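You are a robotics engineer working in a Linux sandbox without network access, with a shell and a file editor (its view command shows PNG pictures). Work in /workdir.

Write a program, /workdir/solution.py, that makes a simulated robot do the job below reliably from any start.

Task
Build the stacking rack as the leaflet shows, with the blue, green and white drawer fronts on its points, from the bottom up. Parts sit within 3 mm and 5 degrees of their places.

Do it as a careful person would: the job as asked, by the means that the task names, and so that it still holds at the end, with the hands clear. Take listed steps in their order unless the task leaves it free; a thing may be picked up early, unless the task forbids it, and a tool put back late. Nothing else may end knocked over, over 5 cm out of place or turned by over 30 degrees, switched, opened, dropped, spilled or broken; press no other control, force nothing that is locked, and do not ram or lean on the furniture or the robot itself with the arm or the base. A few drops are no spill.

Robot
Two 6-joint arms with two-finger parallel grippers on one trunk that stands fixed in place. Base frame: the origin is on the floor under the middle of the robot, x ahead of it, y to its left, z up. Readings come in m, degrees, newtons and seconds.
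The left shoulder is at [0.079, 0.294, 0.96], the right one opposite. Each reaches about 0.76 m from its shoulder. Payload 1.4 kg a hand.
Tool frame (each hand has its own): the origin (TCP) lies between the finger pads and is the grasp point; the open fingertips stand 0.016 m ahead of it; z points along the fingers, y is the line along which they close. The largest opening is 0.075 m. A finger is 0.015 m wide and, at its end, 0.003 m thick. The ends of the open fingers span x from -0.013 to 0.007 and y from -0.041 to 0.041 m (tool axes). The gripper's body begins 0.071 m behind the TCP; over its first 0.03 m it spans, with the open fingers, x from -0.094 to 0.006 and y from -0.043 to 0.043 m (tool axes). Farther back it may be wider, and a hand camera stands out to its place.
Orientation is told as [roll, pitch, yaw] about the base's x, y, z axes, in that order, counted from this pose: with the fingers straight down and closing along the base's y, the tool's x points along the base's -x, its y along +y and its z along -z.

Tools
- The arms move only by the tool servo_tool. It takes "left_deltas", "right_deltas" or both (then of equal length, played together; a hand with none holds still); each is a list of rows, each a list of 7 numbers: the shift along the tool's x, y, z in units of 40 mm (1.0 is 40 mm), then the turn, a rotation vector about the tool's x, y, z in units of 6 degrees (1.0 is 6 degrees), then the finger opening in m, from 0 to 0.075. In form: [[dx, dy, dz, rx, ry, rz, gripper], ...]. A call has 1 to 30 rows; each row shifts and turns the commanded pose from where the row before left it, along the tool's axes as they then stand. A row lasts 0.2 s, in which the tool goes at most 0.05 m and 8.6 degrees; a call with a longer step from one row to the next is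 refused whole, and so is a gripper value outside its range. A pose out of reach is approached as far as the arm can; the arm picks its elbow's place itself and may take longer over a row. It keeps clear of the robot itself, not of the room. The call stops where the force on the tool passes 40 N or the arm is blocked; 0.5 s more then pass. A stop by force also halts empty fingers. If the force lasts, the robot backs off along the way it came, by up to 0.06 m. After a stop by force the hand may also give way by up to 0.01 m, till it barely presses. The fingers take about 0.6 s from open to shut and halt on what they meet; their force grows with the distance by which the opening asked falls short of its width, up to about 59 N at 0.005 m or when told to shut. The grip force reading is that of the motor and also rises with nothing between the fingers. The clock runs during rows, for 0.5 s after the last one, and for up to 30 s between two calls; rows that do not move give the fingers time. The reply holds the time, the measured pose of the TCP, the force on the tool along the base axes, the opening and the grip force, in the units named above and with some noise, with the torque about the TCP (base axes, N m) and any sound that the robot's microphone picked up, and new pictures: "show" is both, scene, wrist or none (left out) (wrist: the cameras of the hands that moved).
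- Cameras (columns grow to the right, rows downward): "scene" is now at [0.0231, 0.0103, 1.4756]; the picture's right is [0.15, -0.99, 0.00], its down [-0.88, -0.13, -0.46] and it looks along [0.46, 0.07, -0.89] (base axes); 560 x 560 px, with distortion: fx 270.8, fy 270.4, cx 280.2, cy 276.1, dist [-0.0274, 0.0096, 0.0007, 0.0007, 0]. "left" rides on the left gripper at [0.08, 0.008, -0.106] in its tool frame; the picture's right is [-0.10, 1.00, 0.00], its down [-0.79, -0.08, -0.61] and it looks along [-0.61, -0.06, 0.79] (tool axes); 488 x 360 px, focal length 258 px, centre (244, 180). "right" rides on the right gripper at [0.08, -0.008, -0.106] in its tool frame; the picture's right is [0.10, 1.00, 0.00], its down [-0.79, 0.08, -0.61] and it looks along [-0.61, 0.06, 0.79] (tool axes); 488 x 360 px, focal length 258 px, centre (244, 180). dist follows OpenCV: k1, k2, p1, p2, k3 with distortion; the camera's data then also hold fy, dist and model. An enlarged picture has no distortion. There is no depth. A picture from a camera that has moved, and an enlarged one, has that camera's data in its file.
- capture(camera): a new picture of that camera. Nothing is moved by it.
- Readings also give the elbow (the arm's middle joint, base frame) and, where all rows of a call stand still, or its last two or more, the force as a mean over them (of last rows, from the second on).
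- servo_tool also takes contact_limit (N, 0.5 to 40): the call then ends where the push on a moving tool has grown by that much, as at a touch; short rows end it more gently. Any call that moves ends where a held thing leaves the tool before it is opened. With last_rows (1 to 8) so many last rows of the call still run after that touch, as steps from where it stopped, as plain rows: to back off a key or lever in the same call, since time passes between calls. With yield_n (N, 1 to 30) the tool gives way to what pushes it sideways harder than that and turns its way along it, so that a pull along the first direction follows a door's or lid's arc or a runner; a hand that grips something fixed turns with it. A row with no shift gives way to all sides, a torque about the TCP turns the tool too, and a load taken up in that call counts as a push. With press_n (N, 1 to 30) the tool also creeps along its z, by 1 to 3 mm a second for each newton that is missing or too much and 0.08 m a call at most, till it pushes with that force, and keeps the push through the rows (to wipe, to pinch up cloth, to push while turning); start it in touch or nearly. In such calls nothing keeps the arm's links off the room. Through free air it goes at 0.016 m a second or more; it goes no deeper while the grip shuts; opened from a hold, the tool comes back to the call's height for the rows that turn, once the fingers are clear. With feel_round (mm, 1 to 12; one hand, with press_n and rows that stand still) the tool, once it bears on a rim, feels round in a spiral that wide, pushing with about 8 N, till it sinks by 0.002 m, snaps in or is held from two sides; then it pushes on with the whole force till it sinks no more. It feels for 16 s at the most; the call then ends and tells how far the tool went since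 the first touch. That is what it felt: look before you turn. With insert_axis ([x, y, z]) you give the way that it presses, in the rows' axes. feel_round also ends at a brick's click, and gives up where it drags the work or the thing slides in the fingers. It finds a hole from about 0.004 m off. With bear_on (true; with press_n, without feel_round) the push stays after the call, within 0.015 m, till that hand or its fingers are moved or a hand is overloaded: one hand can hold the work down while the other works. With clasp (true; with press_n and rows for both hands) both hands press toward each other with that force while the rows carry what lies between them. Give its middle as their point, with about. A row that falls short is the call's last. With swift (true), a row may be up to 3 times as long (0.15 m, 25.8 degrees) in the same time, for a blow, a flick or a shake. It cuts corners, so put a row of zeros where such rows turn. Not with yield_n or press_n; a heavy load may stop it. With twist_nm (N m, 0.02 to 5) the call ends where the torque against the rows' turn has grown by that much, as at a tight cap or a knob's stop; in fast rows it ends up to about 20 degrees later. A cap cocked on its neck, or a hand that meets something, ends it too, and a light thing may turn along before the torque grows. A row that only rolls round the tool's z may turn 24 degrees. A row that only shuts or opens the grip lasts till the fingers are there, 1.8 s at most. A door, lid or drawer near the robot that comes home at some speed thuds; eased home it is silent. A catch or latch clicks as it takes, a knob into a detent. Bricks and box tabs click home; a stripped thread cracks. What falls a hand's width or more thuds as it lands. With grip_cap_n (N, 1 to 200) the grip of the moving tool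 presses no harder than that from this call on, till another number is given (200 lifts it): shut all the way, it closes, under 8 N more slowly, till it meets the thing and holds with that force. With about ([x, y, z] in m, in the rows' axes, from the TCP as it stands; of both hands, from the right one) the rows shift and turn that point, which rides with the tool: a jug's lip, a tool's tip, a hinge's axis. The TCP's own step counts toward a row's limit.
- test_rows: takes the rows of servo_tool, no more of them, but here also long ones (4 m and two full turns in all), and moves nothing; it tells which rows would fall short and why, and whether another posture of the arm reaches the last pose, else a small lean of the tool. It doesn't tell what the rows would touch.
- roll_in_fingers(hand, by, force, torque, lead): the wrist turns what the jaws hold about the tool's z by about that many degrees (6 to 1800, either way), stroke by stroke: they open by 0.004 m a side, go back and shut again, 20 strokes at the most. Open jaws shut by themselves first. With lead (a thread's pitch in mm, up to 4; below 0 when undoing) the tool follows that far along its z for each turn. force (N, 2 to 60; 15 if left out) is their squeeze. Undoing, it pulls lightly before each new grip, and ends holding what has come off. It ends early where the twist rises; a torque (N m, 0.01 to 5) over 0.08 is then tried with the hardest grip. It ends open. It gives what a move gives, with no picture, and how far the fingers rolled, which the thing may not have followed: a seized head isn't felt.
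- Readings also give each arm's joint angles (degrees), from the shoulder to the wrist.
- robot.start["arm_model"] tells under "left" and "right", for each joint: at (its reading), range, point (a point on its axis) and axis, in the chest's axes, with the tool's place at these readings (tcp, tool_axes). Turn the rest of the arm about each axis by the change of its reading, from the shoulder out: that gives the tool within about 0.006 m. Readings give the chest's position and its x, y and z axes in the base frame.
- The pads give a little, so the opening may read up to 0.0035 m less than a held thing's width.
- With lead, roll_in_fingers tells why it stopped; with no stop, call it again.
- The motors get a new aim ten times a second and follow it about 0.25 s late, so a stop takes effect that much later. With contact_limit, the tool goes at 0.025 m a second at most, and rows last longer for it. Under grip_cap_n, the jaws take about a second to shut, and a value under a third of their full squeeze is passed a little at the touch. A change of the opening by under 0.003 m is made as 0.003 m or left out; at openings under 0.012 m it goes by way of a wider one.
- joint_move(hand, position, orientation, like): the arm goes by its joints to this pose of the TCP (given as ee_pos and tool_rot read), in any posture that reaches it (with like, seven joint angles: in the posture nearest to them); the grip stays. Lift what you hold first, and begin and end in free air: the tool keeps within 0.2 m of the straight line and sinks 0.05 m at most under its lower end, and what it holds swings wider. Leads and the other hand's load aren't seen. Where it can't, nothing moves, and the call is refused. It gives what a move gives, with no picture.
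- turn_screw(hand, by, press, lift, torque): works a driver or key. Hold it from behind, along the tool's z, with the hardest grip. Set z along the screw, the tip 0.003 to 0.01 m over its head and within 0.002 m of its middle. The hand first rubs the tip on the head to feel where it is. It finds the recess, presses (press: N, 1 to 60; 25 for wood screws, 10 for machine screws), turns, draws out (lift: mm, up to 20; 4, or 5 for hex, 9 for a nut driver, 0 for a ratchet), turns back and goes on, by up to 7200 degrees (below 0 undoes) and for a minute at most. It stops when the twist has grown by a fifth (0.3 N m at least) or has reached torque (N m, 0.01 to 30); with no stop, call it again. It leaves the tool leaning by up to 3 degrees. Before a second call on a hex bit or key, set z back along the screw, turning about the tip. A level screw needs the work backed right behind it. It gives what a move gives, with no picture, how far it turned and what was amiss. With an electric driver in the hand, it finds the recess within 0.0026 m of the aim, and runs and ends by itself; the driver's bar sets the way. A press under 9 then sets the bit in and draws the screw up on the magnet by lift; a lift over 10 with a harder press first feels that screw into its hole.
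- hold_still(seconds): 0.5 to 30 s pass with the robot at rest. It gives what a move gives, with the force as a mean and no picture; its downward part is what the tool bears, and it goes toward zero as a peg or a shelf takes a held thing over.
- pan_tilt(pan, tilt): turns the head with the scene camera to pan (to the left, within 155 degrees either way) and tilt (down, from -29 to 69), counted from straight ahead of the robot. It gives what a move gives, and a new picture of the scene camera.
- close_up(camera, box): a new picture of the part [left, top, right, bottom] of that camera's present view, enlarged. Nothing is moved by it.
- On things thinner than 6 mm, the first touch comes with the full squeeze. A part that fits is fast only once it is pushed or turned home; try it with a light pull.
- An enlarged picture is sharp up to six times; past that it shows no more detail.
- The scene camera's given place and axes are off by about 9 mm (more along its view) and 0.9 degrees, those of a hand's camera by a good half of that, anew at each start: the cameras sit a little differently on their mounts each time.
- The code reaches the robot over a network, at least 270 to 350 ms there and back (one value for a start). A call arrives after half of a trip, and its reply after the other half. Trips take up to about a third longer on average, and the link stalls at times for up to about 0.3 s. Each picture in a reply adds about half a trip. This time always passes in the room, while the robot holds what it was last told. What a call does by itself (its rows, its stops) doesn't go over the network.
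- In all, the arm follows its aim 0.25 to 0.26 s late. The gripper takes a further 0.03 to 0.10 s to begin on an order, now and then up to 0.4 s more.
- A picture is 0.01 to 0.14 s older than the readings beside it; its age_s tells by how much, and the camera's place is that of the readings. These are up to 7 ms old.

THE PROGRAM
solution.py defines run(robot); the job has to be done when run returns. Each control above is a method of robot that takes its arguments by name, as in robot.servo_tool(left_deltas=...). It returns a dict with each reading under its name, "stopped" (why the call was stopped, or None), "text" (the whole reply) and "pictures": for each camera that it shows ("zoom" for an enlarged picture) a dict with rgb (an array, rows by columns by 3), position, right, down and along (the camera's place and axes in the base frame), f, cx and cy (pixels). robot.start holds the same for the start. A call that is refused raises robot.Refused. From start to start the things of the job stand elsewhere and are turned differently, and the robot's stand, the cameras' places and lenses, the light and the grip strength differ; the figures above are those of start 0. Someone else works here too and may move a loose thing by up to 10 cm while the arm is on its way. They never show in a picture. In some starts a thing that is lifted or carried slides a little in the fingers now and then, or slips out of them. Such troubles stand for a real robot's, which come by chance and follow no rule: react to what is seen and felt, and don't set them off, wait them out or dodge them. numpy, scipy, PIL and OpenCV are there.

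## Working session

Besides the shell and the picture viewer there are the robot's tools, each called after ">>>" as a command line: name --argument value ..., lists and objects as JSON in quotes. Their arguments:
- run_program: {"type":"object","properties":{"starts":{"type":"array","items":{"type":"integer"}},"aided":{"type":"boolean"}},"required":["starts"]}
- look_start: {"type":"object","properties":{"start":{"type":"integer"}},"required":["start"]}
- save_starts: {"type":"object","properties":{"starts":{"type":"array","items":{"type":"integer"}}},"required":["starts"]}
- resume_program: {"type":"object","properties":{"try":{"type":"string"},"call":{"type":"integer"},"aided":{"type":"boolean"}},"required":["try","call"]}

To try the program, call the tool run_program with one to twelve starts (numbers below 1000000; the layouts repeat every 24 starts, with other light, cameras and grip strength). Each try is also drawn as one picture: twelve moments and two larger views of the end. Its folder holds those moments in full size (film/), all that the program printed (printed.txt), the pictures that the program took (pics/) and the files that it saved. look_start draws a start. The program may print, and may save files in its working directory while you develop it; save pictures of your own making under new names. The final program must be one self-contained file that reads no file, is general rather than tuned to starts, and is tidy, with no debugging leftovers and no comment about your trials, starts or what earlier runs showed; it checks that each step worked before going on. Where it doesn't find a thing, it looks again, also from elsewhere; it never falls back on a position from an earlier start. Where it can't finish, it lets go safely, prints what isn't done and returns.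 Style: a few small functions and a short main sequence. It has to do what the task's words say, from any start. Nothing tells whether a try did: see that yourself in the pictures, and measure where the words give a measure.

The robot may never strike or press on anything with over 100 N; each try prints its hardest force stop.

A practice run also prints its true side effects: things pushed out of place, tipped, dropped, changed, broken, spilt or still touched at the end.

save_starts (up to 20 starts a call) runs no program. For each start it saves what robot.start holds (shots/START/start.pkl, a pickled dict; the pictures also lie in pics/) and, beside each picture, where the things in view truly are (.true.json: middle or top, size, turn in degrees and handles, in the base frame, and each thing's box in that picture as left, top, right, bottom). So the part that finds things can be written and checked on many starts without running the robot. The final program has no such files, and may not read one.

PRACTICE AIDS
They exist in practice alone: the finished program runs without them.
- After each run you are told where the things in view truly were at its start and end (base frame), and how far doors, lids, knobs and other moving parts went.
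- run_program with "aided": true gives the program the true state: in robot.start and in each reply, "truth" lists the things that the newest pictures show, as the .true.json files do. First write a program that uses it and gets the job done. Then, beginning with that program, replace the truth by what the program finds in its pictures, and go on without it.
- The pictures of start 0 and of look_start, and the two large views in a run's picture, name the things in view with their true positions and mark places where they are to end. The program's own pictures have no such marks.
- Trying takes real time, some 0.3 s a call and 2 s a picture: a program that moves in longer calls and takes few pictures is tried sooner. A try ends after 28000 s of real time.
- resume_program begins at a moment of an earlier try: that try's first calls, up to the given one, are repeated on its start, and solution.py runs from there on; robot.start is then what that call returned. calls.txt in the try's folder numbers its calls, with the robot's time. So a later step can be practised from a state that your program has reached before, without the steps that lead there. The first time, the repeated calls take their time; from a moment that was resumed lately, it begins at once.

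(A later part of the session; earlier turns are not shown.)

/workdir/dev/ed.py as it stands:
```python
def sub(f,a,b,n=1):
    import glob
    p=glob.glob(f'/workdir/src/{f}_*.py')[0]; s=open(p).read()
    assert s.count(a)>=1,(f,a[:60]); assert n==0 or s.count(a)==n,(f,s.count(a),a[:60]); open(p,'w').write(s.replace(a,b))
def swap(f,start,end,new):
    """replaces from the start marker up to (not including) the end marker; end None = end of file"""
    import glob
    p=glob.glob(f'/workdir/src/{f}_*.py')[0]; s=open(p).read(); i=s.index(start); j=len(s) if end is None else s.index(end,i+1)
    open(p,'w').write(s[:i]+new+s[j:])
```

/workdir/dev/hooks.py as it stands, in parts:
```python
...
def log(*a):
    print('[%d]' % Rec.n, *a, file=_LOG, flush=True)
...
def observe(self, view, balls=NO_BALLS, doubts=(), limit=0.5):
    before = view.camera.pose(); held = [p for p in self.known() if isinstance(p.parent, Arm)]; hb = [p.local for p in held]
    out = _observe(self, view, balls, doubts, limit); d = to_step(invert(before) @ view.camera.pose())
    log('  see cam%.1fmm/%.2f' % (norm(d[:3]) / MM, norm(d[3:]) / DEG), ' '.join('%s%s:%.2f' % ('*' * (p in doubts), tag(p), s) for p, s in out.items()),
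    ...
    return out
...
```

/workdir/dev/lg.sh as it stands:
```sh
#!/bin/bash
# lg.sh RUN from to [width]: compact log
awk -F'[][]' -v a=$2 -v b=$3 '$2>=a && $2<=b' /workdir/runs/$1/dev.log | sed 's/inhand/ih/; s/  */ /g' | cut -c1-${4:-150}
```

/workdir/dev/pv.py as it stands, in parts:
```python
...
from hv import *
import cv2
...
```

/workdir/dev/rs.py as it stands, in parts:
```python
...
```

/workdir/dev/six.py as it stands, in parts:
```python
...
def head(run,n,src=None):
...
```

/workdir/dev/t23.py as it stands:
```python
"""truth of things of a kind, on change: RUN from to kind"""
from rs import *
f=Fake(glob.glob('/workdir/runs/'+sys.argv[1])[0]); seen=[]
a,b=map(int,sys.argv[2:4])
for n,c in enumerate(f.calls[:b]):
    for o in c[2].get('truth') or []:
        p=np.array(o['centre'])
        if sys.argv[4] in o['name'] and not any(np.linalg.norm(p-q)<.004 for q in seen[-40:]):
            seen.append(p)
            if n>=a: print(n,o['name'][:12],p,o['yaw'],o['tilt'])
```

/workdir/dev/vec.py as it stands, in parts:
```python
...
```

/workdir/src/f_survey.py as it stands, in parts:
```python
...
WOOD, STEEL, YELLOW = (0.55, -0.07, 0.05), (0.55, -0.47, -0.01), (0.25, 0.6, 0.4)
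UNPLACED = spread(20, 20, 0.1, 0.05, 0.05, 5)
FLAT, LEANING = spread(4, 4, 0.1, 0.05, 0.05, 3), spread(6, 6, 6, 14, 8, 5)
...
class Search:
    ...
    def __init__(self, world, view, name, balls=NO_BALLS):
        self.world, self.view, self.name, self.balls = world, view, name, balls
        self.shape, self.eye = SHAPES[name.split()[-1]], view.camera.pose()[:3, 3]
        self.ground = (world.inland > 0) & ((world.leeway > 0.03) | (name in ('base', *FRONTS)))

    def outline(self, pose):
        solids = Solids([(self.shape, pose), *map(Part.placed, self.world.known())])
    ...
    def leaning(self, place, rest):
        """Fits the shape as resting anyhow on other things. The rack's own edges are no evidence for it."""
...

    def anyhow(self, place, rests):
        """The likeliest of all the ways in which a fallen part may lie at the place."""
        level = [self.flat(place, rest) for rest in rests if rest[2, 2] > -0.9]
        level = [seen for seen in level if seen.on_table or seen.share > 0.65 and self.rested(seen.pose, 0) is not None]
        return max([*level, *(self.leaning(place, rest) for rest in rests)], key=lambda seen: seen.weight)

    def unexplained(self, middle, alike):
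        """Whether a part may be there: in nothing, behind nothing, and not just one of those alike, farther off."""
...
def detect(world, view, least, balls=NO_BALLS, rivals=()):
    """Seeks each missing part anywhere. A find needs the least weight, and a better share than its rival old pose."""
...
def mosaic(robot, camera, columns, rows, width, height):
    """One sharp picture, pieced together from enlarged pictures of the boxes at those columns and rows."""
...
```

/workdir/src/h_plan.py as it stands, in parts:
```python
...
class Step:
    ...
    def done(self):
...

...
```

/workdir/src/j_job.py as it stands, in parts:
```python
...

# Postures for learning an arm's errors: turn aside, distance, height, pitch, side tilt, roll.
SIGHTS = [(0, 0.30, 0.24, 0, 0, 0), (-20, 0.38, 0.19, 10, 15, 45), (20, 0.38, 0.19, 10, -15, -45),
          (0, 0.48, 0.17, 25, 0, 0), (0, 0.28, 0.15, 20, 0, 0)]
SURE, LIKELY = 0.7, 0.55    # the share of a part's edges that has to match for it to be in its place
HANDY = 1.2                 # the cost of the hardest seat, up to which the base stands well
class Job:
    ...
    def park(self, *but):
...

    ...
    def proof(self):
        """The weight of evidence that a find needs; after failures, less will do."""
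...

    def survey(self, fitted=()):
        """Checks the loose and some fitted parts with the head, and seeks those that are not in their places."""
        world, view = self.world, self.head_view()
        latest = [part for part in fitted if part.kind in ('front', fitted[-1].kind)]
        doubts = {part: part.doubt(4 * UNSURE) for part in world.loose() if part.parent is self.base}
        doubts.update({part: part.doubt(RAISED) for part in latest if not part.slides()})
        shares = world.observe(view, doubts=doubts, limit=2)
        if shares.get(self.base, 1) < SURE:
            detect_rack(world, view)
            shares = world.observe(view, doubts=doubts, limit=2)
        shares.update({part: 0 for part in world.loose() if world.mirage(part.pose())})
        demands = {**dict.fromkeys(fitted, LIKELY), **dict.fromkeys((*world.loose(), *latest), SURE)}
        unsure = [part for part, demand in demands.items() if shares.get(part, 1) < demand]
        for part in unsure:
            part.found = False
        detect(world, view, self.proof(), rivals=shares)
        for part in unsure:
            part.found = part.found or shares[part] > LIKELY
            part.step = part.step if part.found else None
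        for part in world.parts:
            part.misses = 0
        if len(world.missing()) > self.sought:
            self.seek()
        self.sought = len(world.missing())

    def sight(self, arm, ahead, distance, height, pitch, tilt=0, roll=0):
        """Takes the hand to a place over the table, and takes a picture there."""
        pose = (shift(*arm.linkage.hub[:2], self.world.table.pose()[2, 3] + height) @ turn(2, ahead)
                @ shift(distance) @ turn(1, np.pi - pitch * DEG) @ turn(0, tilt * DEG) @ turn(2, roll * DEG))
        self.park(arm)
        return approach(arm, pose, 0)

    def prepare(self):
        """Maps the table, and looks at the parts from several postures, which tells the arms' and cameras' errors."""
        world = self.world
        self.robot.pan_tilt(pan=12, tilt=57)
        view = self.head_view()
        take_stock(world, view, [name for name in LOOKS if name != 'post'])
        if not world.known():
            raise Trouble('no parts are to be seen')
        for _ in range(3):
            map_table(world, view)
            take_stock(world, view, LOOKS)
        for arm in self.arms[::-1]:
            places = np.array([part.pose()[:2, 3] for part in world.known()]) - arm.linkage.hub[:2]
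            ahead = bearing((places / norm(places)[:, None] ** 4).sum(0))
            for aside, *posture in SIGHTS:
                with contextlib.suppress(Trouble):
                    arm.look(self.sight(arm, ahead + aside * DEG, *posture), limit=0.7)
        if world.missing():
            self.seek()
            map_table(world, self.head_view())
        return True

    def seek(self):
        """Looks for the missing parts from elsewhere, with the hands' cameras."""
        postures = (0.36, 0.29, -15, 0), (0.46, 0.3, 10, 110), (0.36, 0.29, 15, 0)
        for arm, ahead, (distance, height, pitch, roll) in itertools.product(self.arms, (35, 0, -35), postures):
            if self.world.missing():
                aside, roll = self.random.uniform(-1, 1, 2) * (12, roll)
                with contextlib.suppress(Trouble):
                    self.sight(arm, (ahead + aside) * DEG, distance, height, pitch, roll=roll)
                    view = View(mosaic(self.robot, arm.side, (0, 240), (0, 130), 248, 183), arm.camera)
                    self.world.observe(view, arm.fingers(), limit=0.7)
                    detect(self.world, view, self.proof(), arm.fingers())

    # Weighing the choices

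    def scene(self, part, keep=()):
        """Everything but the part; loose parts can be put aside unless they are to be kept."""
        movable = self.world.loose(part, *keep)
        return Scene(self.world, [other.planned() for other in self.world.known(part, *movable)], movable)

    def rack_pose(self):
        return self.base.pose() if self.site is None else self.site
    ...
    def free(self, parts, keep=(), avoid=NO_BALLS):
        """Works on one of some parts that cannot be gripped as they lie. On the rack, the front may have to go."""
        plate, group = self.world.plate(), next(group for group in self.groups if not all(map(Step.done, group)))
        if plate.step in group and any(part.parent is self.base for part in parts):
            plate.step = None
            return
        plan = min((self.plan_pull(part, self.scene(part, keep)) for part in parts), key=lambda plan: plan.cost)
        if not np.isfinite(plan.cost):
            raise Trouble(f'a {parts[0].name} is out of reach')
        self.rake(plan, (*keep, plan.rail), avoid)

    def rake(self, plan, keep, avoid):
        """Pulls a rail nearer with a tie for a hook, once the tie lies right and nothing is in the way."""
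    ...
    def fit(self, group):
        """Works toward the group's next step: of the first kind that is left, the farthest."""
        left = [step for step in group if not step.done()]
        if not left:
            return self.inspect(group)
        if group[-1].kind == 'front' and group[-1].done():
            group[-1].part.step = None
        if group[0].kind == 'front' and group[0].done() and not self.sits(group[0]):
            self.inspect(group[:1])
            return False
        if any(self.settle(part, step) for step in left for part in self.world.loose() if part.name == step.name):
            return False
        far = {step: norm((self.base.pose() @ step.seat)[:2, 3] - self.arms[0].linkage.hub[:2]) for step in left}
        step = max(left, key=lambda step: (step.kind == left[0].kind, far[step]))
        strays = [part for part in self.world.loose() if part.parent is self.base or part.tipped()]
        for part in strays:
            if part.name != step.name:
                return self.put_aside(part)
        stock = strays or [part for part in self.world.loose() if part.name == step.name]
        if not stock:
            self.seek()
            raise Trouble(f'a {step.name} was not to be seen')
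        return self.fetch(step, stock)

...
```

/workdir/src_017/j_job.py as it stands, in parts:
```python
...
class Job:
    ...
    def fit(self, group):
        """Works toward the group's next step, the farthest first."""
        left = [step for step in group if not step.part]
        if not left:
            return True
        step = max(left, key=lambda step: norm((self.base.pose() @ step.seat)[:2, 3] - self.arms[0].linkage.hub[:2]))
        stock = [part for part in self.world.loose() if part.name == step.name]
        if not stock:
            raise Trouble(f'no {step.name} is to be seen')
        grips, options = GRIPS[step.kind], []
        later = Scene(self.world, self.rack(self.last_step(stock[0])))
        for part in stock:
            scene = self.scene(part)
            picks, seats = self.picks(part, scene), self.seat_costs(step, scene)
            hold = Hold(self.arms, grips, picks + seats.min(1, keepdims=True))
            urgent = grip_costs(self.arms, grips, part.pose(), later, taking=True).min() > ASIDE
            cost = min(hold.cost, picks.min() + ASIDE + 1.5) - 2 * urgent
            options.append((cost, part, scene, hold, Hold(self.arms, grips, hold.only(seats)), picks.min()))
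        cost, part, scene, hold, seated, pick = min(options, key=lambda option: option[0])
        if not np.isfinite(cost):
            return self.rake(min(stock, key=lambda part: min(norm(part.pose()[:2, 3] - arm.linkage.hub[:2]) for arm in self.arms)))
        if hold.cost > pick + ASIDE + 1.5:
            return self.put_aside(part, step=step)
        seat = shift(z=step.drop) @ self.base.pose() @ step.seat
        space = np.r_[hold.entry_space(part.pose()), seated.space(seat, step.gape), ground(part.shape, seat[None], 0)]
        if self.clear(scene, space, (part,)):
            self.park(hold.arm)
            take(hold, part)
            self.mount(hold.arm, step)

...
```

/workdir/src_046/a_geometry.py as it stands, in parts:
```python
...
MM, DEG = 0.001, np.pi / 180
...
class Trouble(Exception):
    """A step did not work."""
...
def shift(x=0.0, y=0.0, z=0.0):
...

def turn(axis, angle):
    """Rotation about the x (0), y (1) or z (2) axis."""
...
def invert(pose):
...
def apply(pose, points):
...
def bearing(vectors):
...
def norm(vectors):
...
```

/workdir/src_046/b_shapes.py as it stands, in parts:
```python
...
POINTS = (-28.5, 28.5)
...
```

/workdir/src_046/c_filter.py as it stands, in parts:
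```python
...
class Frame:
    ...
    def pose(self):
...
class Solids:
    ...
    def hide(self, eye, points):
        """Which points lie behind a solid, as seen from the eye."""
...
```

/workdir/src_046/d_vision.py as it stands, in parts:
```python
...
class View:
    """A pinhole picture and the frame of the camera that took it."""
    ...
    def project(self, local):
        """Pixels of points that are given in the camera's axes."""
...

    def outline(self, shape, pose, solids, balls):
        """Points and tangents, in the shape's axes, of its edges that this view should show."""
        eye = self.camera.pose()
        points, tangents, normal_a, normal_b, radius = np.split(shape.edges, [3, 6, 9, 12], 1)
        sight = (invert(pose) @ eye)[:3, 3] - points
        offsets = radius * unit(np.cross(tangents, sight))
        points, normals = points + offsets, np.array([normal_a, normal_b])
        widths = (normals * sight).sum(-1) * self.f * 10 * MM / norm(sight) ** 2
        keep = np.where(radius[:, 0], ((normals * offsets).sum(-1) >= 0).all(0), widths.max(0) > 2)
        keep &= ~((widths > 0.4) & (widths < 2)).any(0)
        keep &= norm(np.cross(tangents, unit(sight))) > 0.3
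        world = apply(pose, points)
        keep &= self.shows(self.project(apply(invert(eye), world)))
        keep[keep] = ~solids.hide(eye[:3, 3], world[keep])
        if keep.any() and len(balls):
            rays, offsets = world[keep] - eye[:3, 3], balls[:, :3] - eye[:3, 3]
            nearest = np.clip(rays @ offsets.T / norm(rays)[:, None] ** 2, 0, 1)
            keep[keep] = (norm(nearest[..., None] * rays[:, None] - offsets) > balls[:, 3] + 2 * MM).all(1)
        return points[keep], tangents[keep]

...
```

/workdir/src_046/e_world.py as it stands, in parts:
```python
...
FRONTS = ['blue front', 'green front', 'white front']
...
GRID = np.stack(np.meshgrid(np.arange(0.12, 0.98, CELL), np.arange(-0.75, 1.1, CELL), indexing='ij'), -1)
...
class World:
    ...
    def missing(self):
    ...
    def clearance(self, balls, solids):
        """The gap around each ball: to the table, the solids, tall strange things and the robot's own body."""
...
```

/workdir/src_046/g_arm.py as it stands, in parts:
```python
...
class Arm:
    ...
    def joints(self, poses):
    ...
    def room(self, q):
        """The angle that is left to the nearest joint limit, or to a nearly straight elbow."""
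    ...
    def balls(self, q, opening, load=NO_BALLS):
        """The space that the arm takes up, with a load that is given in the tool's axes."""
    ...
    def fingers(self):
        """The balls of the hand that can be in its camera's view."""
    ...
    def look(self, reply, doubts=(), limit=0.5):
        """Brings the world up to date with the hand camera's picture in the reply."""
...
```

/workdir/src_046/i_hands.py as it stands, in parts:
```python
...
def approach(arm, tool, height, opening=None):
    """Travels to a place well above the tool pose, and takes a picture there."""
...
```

```bash
cd /workdir/dev; ./lg.sh 050_start394 312 333 200 | grep -v misfit; python3 pv.py 050_start394 323 2>&1 | tail -1; sed -n '/^def place_balls/,/^def hand/p' ../src/g_arm.py >/dev/null; sed -n '1,/^class Scene/p' ../src/h_plan.py | head -90
```

```text
[314] see cam0.2mm/0.01 ti4:0.91 ra9:0.91 wh3:0.97 gr2:0.97 ti5:0.86 ra7:0.02 po19:0.60 po16:0.41 ba0:0.77 po14:0.54 po18:0.49 bl1:0.93 ra6:0.71 po12:0.50 ra8:0.60 po17:0.55 ra10:0.38 ra11:0.40
[314] >> ADOPT ra7 0.90/68 table [ 0.72 -0.17 0.74] tilt 0
[314] == fit done 14
[314] == inspect done 14
[314] FRONT wrist gr2 [-0.1 -3.1] true [-1. 0.5]
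[314] == survey done 14
[320] see cam0.0mm/0.00 ti4:0.91 ra9:0.91 ra7:0.91 wh3:0.96 gr2:0.98 ti5:0.88 po19:0.81 po16:0.89 ba0:0.90 po14:0.77 po18:0.79 bl1:0.93 ra6:0.88 po12:0.82 ra8:0.82 po17:0.65 ra10:0.95 ra11:0.86
[320] FRONT head gr2 [-0.7 -0.1] true [-1. 0.5]
[320] offs gr2 [-0.7 -0.1 -0. ] True
[320] == fit done 14
[320] >> clasp right ra7 cost 2.1 skew 1 pitch 48 at [ 0.72 -0.17 0.74] grip [-8. 0. 19.] head -0 t=0
[323] see cam8.8mm/2.27 *ra7:0.71
[323] >> ADOPT ra7 0.89/38 lean [ 0.7 -0.17 0.76] tilt 179
[323] !! Trouble: the rail lies otherwise than it seemed.
[324] == survey done 14
[332] see cam0.0mm/0.00 ti4:0.91 ra9:0.90 wh3:0.96 gr2:0.98 ti5:0.89 po19:0.83 po16:0.91 po14:0.75 po18:0.79 ba0:0.88 bl1:0.91 po12:0.83 ra6:0.90 ra8:0.83 po17:0.68 ra10:0.94 ra11:0.87 *ra7:0.92
[332] == fit done 14
[332] == fit done 13
[332] !! Trouble: a rail is out of reach.
[332] == survey done 13


# ---------------------------------------------------------------- grips

GAPE = 14 * MM      # how much wider than a part the fingers open
TIGHT = 2.5         # the cost of a grip that may well fail
ASIDE = 4.0         # the cost of having to put a part aside; an easy grip costs about 0.3
RELAY = 5.5         # the cost of laying a part down and taking it anew


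class Grips:
    """Ways to hold a kind of part, as tool poses in its axes.

    A grip may come in askew, from its entry pose; the jaws then swing the part square.
    A blind grip will not do for seating the part, since the camera would not see the pins.
    Grips for a fallen part go in and out along the fingers. They come with rests: pairs of a pose in which
    the part can be let go, and the one into which it then drops.
    """

    def __init__(self, kind, symmetry, rows, rests=None):
        self.shape, self.turns = SHAPES[kind], turn(2, np.arange(symmetry) * 2 * np.pi / symmetry)
        self.rests = rests
        own = Solids([(self.shape, np.eye(4))])
        clear = [row for row in rows if (own.distance(apply(row[0], HAND[:, :3]), 0.05) > HAND[:, 3] + 5 * MM).all()]
        self.poses, self.swings, self.widths, self.spans, self.costs, self.blind = map(np.array, zip(*clear or rows))
        self.entries = self.swings[:, -1] @ self.poses


def grip_row(x, y, floor, heading, pitch, width, cost=0.0, by_tip=False, skew=0, back=0, blind=False):
    """A grip at (x, y) with the fingertips at the floor's height, or drawn back from there along the fingers.

    With by_tip the fingertips are at (x, y), and not the TCP.
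    """
    tool = turn(1, np.pi - pitch * DEG)
    tips = apply(tool, np.array([[6.5, 0, 16], [-5, 0, 16], [0, 0, 16]]))
    lead = by_tip * tips[0 if pitch > 15 else 2, 0]
    pose = shift(x * MM, y * MM, (floor - tips[:, 2].min()) * MM) @ turn(2, heading * DEG) @ shift(-lead * MM) @ tool
    swing = shift(x * MM) @ turn(2, np.linspace(0, skew, 4) * DEG) @ shift(-x * MM)
    span = width / np.cos(skew * DEG) + 30 * abs(np.tan(skew * DEG))
    cost += 0.6 * ((pitch - 15) / 40) ** 2 + abs(skew) / 30
    return pose @ shift(z=-back * MM), swing, width * MM, span * MM, cost, blind


def fallen_rows(rest, places, floor, width, cost, skews=(0,)):
    """Grips from above, from either end, on a part that lies tipped over. The cost depends on the lean along it."""
    rows = [grip_row(x, 0, floor, heading, pitch, width, cost(pitch if heading else -pitch) + (x / 70) ** 2, True, skew)
            for x in places for heading in (0, 180) for pitch in (-42, -32, -15, 0, 15, 30, 42, 54)
            for skew in skews if pitch > 20 or not skew]
    return [(invert(rest) @ pose, invert(rest) @ swing @ rest, *others) for pose, swing, *others in rows]


PITCHES = (-40, -25, -10, 0, 10, 18, 26, 34, 42, 48, 54)
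GRIPS = {
    'base': Grips('base', 2, [grip_row(x, y, 24, heading, pitch, 10) for x, y in PINS[:2]
                              for heading in range(0, 360, 20) for pitch in (0, 15, 30, 42, 50)]),
    'rail': Grips('rail', 2, [*(grip_row(x, 0, 3, 0, pitch, 26, (x / 50) ** 2, True)
                                for x in (-68, -45, -20, 0, 20, 45) for pitch in PITCHES),
                              *(grip_row(x, 0, 3, 0, pitch, 26, (x / 50) ** 2, True, skew)
                                for x in (-58, -30, 0) for pitch in PITCHES[5:-1] for skew in (-35, -20, 20, 35))]),
    'tie': Grips('tie', 2, [grip_row(x, 0, 6.5, 0, pitch, 25, ((x + 32) / 25) ** 2 + (pitch / 45) ** 2, True,
                                     blind=x > -20 or pitch < 10)
                            for x in (-70, -45, -32, -12, 12) for pitch in PITCHES]),
    'post': Grips('post', 24, [*(grip_row(0, 0, 35, 0, pitch, 22) for pitch in PITCHES),
                               *(grip_row(0, 0, 35, 0, pitch, 22, 1.5, back=11) for pitch in (-42, -36, 54, 60))]),
    'front': Grips('front', 2, [grip_row(0, 0, 22, heading, pitch, 22,
                                         abs(np.cos(heading * DEG)) ** 0.5 * (pitch / 32) ** 2)
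                                for heading in range(0, 180, 15) for pitch in PITCHES[2:]]),
}
RAKES = Grips('tie', 2, [grip_row(-72, 0, 3, 0, pitch, 25, 0, True) for pitch in PITCHES[5:]])
PRESSES = Grips('tie', 2, [grip_row(x, 0, 12, heading, pitch, 0, abs(x) / 30 + (pitch / 25) ** 2, True)
                           for x in (0, -20) for heading in range(0, 180, 30) for pitch in PITCHES[3:-1]])
# A rail or tie is righted by taking it by its faces and letting it go tilted so far that it drops on its bottom.
FALLEN = {
    'rail': Grips('rail', 2, [*fallen_rows(TIPPED['rail'][0], (-60, 0, 60), 16, 12, lambda _: 0),
                              *fallen_rows(TIPPED['rail'][2], (-60, 0, 60), 4, 27, lambda _: RELAY),
                              *fallen_rows(TIPPED['rail'][4], (-60, 0, 60), 13, 26, lambda _: RELAY)],
                  [(tipped(0, 45, 6, 13.5), np.eye(4)), *((tipped(0, angle, 6, height), TIPPED['rail'][2])
                                                        for angle, height in ((138.5, 13), (165, 16)))]),
    'tie': Grips('tie', 2, fallen_rows(TIPPED['tie'][0], (-70, -35, 0, 35, 70), 15.5, 12, lambda _: 0),
                 [(tipped(0, 45, 6, 13), np.eye(4))]),
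    'post': Grips('post', 24, [*fallen_rows(TIPPED['post'][0], (-22, 20), 3.5, 22, lambda lean: RELAY * (lean < 30)),
                               *fallen_rows(TIPPED['post'][0], (0,), 3.5, 22, lambda lean: RELAY * (lean < 30),
                                            skews=(-40, 0, 40)),
                               *fallen_rows(TIPPED['post'][0], (48,), 5, 10, lambda lean: RELAY)],
                  [(rest, rest) for rest in (np.eye(4), TIPPED['post'][0])]),
}


def grips_for(part):
    return FALLEN[part.kind] if part.tipped() and part.kind in FALLEN else GRIPS[part.kind]
```

View /workdir/v/a.png

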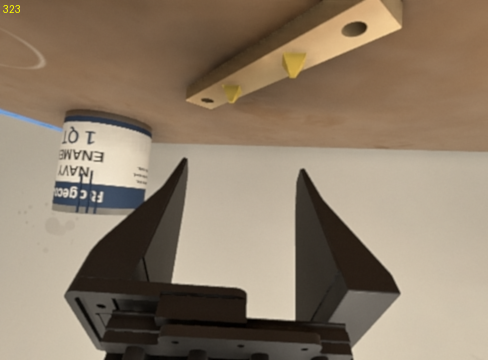

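```bash
cd /workdir/dev; ./lg.sh 050_start394 274 314 230 | grep -v -E "misfit|VEC"; python3 t23.py 050_start394 1 330 base;  python3 t23.py 050_start394 270 330 green
```

```text
[274] see cam1.3mm/0.38 wh3:0.99 gr2:0.92 po14:0.87 ra6:0.92 *po19:0.83
[274] == fit done 14
[274] == inspect done 14
[274] FRONT wrist gr2 [-0.8 -0.2] true [-1. 0.5]
[274] == survey done 14
[282] see cam0.1mm/0.00 ti4:0.91 ra9:0.91 ra7:0.92 ti5:0.87 wh3:0.97 gr2:0.98 ba0:0.93 bl1:0.92 po12:0.82 ra6:0.91 ra8:0.85 po17:0.66 ra10:0.94 ra11:0.88 *po19:0.79 *po16:0.90 *po14:0.78 *po18:0.80
[282] FRONT head gr2 [-0.6 0.3] true [-1. 0.5]
[282] offs gr2 [-0.6 0.3 0.4] po18 [-0.4 0.2 -0.2] po16 [-0.4 0.2 -0. ] po14 [ 0.2 -0.2 -0.3] po19 [-0.1 0.5 -0.1] True
[282] == rescue done 14
[282] == fit done 14
[282] >> clasp right ti5 cost 1.3 skew 0 pitch 34 at [0.3 0.17 0.74] grip [-76. 0. 20.] head 0 t=0
[285] see cam2.7mm/0.61 gr2:0.84 ba0:0.97 ra8:0.57 po14:0.82 bl1:0.86 ra6:0.63 po17:0.56 po12:0.79 ra11:0.69 po13:0.74 *ti5:0.76
[286] see cam3.0mm/0.38 bl1:0.91 ba0:0.85 ra6:0.75 ra8:0.75 po14:0.89 po13:0.93 gr2:0.99 *ti5:0.63
[287] see cam0.8mm/0.03 bl1:0.94 ba0:0.90 ra8:0.83 ra6:0.68 po13:0.91 gr2:0.93 po14:0.90 *ti5:0.62
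[291] see cam1.3mm/0.29 ra6:0.86 ra8:0.74 bl1:0.91 ba0:0.95 po14:0.85 gr2:0.90 po13:0.93 po17:0.69 *ti5:0.92 ih [ 5.1 0.1 -0.9 -0. -0.4 -0. ]
[291] >> tow ra7 [0.03 0. ] [-0.16 -0.04 -0. ] t=1153
[291] >> put ti5 [ 0.68 -0.15 0.77] t=1153
[293] see cam0.8mm/0.32 ra7:0.89 ra9:0.94 *ti5:0.93 ih [ 0.4 0. 0.5 -0. -0.4 -0. ]
[294] see cam0.3mm/0.05 ra7:0.89 ra9:0.94 *ti5:0.94 ih [ 0.2 0. 0.3 0. -0.3 -0. ]
[295] see cam0.8mm/0.19 ra7:0.90 ra9:0.96 *ti5:0.94 ih [ 0.1 0. 0.3 0. -0.2 0. ]
[298] >> put ti5 [ 0.45 -0.04 0.74] t=1178
[300] see cam1.2mm/0.09 po12:0.91 ba0:0.85 po16:0.86 ra7:0.37 ra11:0.88 gr2:0.70 bl1:0.67 *ti5:0.95 ih [ 2.2 -0.7 11.7 -0.4 -10.5 -0.5]
[301] see cam0.9mm/0.37 po12:0.85 ba0:0.89 ra7:0.23 ra11:0.86 bl1:0.81 ra10:0.88 po16:0.96 *ti5:0.95 ih [-0.9 0.9 -3.2 0.3 2.1 0.5]
[302] see cam0.2mm/0.10 po12:0.89 ba0:0.93 ra7:0.49 ra10:0.89 ra11:0.82 bl1:0.92 po16:0.96 *ti5:0.95 ih [-0.2 -0. 0. -0. 0.1 -0. ]
[303] see cam0.5mm/0.22 po12:0.87 ra9:0.86 ba0:0.94 ra11:0.81 bl1:0.97 *ti5:0.95 ih [-0.1 0.1 0.1 0. -0. 0.1]
[303] >> release width 23.0 t=1192
[306] see cam0.3mm/0.17 ba0:0.83 po12:0.88 ra11:0.81 po16:0.79 ra7:0.46 gr2:0.71 bl1:0.58 *ti5:0.87
[306] == survey done 14
[314] see cam0.2mm/0.01 ti4:0.91 ra9:0.91 wh3:0.97 gr2:0.97 ti5:0.86 ra7:0.02 po19:0.60 po16:0.41 ba0:0.77 po14:0.54 po18:0.49 bl1:0.93 ra6:0.71 po12:0.50 ra8:0.60 po17:0.55 ra10:0.38 ra11:0.40
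[314] >> ADOPT ra7 0.90/68 table [ 0.72 -0.17 0.74] tilt 0
[314] == fit done 14
[314] == inspect done 14
[314] FRONT wrist gr2 [-0.1 -3.1] true [-1. 0.5]
[314] == survey done 14
```

```bash
cd /workdir/dev; cat > /tmp/e.py <<'E'
from ed import *
# colour decides between an upright and a flipped rail
sub('d','''    def outline(self, shape, pose, solids, balls):
''','''    def warmth(self, points):
        """How much more red than blue there is in the picture, at some points in the room."""
        u, v = np.clip(self.project(apply(invert(self.camera.pose()), points)) + 0.5, 0, self.size - 1).astype(int).T
        return np.log(self.rgb[v, u] + 1.0) @ [1, 0, -1]

    def outline(self, shape, pose, solids, balls):
''')
sub('f','''        self.ground = (world.inland > 0) & ((world.leeway > 0.03) | (name in ('base', *FRONTS)))
''','''        self.ground = (world.inland > 0) & ((world.leeway > 0.03) | (name in ('base', *FRONTS)))
        self.ground &= norm(GRID - self.eye[:2]) < GRAZING * (self.eye[2] - world.table.pose()[2, 3])
''')
sub('f','''UNPLACED = spread''','''GRAZING = 2.0       # how far off a camera finds things, for its height over the table
UNPLACED = spread''')
sub('f','''    def anyhow(self, place, rests):
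''','''    def belied(self, pose):
        """Whether it is taken for a rail that lies bottom up, although yellow points show on it."""
        *points, wood = self.view.warmth(apply(pose, np.outer([*POINTS, 0], X) * MM - 2 * MM * Z))
        return self.name == 'rail' and pose[2, 2] < -0.9 and max(points) > wood + 0.35

    def anyhow(self, place, rests):
''')
sub('f','''        return max([*level, *(self.leaning(place, rest) for rest in rests)], key=lambda seen: seen.weight)
''','''        return max([*level, *(self.leaning(place, rest) for rest in rests)],
                   key=lambda seen: (not self.belied(seen.pose), seen.weight))
''')
sub('j','''        if shares.get(self.base, 1) < SURE:
''','''        if min(shares.get(self.base, 1), np.median([shares[part] for part in shares if part.step] or 1)) < SURE:
''')
swap('j','''    def sight(self, arm''','''    def prepare(self)''','''    def posture(self, arm, ahead, distance, height, pitch, tilt, roll):
        """A pose of the tool over the table, from which to look at it."""
        return (shift(*arm.linkage.hub[:2], self.world.table.pose()[2, 3] + height) @ turn(2, ahead * DEG)
                @ shift(distance) @ turn(1, np.pi - pitch * DEG) @ turn(0, tilt * DEG) @ turn(2, roll * DEG))

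''')
sub('j','''            ahead = bearing((places / norm(places)[:, None] ** 4).sum(0))
            for aside, *posture in SIGHTS:
                with contextlib.suppress(Trouble):
                    arm.look(self.sight(arm, ahead + aside * DEG, *posture), limit=0.7)
''','''            ahead = bearing((places / norm(places)[:, None] ** 4).sum(0)) / DEG
            for aside, *posture in SIGHTS:
                with contextlib.suppress(Trouble):
                    self.park(arm)
                    arm.look(approach(arm, self.posture(arm, ahead + aside, *posture), 0), limit=0.7)
''')
swap('j','''    def seek(self):''','''    # Weighing the choices''','''    def lookouts(self, spots):
        """Places from which a hand's camera can look: the arm, the tool's pose, and which of the spots show."""
        solids = self.world.solids()
        for arm, posture in itertools.product(self.arms, self.random.uniform(*LOOKOUTS, (150, 6))):
            tool = self.posture(arm, *posture)
            q, eye = arm.joints(tool), tool @ arm.camera.local
            if arm.room(q) > 6 * DEG and self.world.clearance(arm.balls(q, arm.width), solids).min() > 0.035:
                x, y, z = apply(invert(eye), spots).T
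                shown = (np.abs(x) < 0.85 * z) & (-0.62 * z < y) & (y < np.abs(x) - 0.4 * z + 0.3 * z * (y < 0))
                shown &= norm(spots - eye[:3, 3]) < 1.8 * (eye[2, 3] - spots[:, 2])
                shown[shown] = ~solids.hide(eye[:3, 3], spots[shown])
                yield arm, tool, shown

    def seek(self):
        """Looks for the missing parts with the hands' cameras: first near their last places, where the head can't."""
        world = self.world
        spots = GRID[::6, ::6][world.inland[::6, ::6] > 0]
        spots = np.c_[spots, np.full(len(spots), world.table.pose()[2, 3] + 10 * MM)]
        hopes = 0.02 + sum(np.exp(-norm(spots[:, :2] - part.pose()[:2, 3]) / 0.12) for part in world.missing())
        hopes *= 1 + 6 * world.solids().hide(self.head.pose()[:3, 3], spots)
        lookouts = list(self.lookouts(spots))
        for _ in range(12):
            if lookouts and world.missing():
                arm, tool, shown = lookouts.pop(np.argmax([hopes @ shown for _, _, shown in lookouts]))
                with contextlib.suppress(Trouble):
                    self.park(arm)
                    approach(arm, tool, 0)
                    view = View(mosaic(self.robot, arm.side, (0, 240), (0, 130), 248, 183), arm.camera)
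                    world.observe(view, arm.fingers(), limit=0.7)
                    detect(world, view, self.proof(), arm.fingers())
                    hopes[shown] *= 0.25

''')
sub('j','''# Postures for learning an arm's errors: turn aside, distance, height, pitch, side tilt, roll.
''','''# Postures for learning an arm's errors, and the range of those for seeking: turn aside, distance, height, pitch,
# side tilt, roll.
''')
sub('j','''SURE, LIKELY''','''LOOKOUTS = (-60, 0.28, 0.22, -20, -20, -115), (60, 0.62, 0.34, 35, 20, 115)
SURE, LIKELY''')
sub('j','''        if not np.isfinite(plan.cost):
            raise Trouble(f'a {parts[0].name} is out of reach')
''','''        if not np.isfinite(plan.cost):
            for part in parts:
                part.found = False
            raise Trouble(f'a {parts[0].name} is out of reach')
''')
sub('j','''        if group[-1].kind == 'front' and group[-1].done():
            group[-1].part.step = None
''','''        left = [step for step in left if step.kind == left[0].kind]
        for step in group if left[0].kind not in ('front', group[-1].kind) else ():
            if step.kind == group[-1].kind and step.done():
                step.part.step = None
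''')
sub('j','''        """Works toward the group's next step: of the first kind that is left, the farthest."""''','''        """Works toward the farthest step of the first kind that is left. Parts that rest on a gap have to go."""''')
sub('j','''        far = {step: norm((self.base.pose() @ step.seat)[:2, 3] - self.arms[0].linkage.hub[:2]) for step in left}
        step = max(left, key=lambda step: (step.kind == left[0].kind, far[step]))
''','''        step = max(left, key=lambda step: norm((self.base.pose() @ step.seat)[:2, 3] - self.arms[0].linkage.hub[:2]))
''')
E
PYTHONPATH=. python3 /tmp/e.py; python3 lint.py; grep -n "sight\b" hooks.py full.py vec.py | head
```

```text
lines 2292 over120 []
unused top ['run']
unused methods []
unused attrs []
```

```bash
cd /workdir; ls; ls runs | tail -30; ls runs/050_start394/snap | tail -20; cat dev/res.py
```

```text
dev
first
lay
pics
runs
shots
solution.py
src
src_017
src_019
src_021
src_023
src_027
src_028
src_029
src_033
src_038
src_040
src_041
src_043
src_046
start0
v
043_start371
044_start372
044_start373
044_start374
044_start375
044_start376
044_start377
044_start384
044_start385
044_start386
044_start387
044_start392
044_start393
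045_start376
046_start376
047_start388
047_start389
047_start390
047_start391
047_start394
047_start395
047_start396
047_start397
047_start398
047_start399
047_start400
047_start401
048_start401
049_start390
050_start394
0367.pkl
0381.pkl
0388.pkl
0406.pkl
0423.pkl
0442.pkl
0461.pkl
0469.pkl
0501.pkl
0507.pkl
0519.pkl
0525.pkl
0531.pkl
0537.pkl
0543.pkl
0549.pkl
0555.pkl
0561.pkl
0567.pkl
0573.pkl
RESUME=[('047_start401',809),('047_start390',698),('047_start394',187)]
def PRELUDE(job):
    g = job.groups
    for i in (1,4,7): g[i] = [*[s for s in g[i-1] if s.kind=='rail'], *g[i]]
    for i in (3,6): g[i] = [*g[i-1], *g[i][1:]]
    if Rec.base==187:
        for p in job.world.loose():
            if p.parent is job.base: p.found=False
        job.failed=True
    else: job.repeat(job.fit, g[6 if Rec.base==809 else 7])
```

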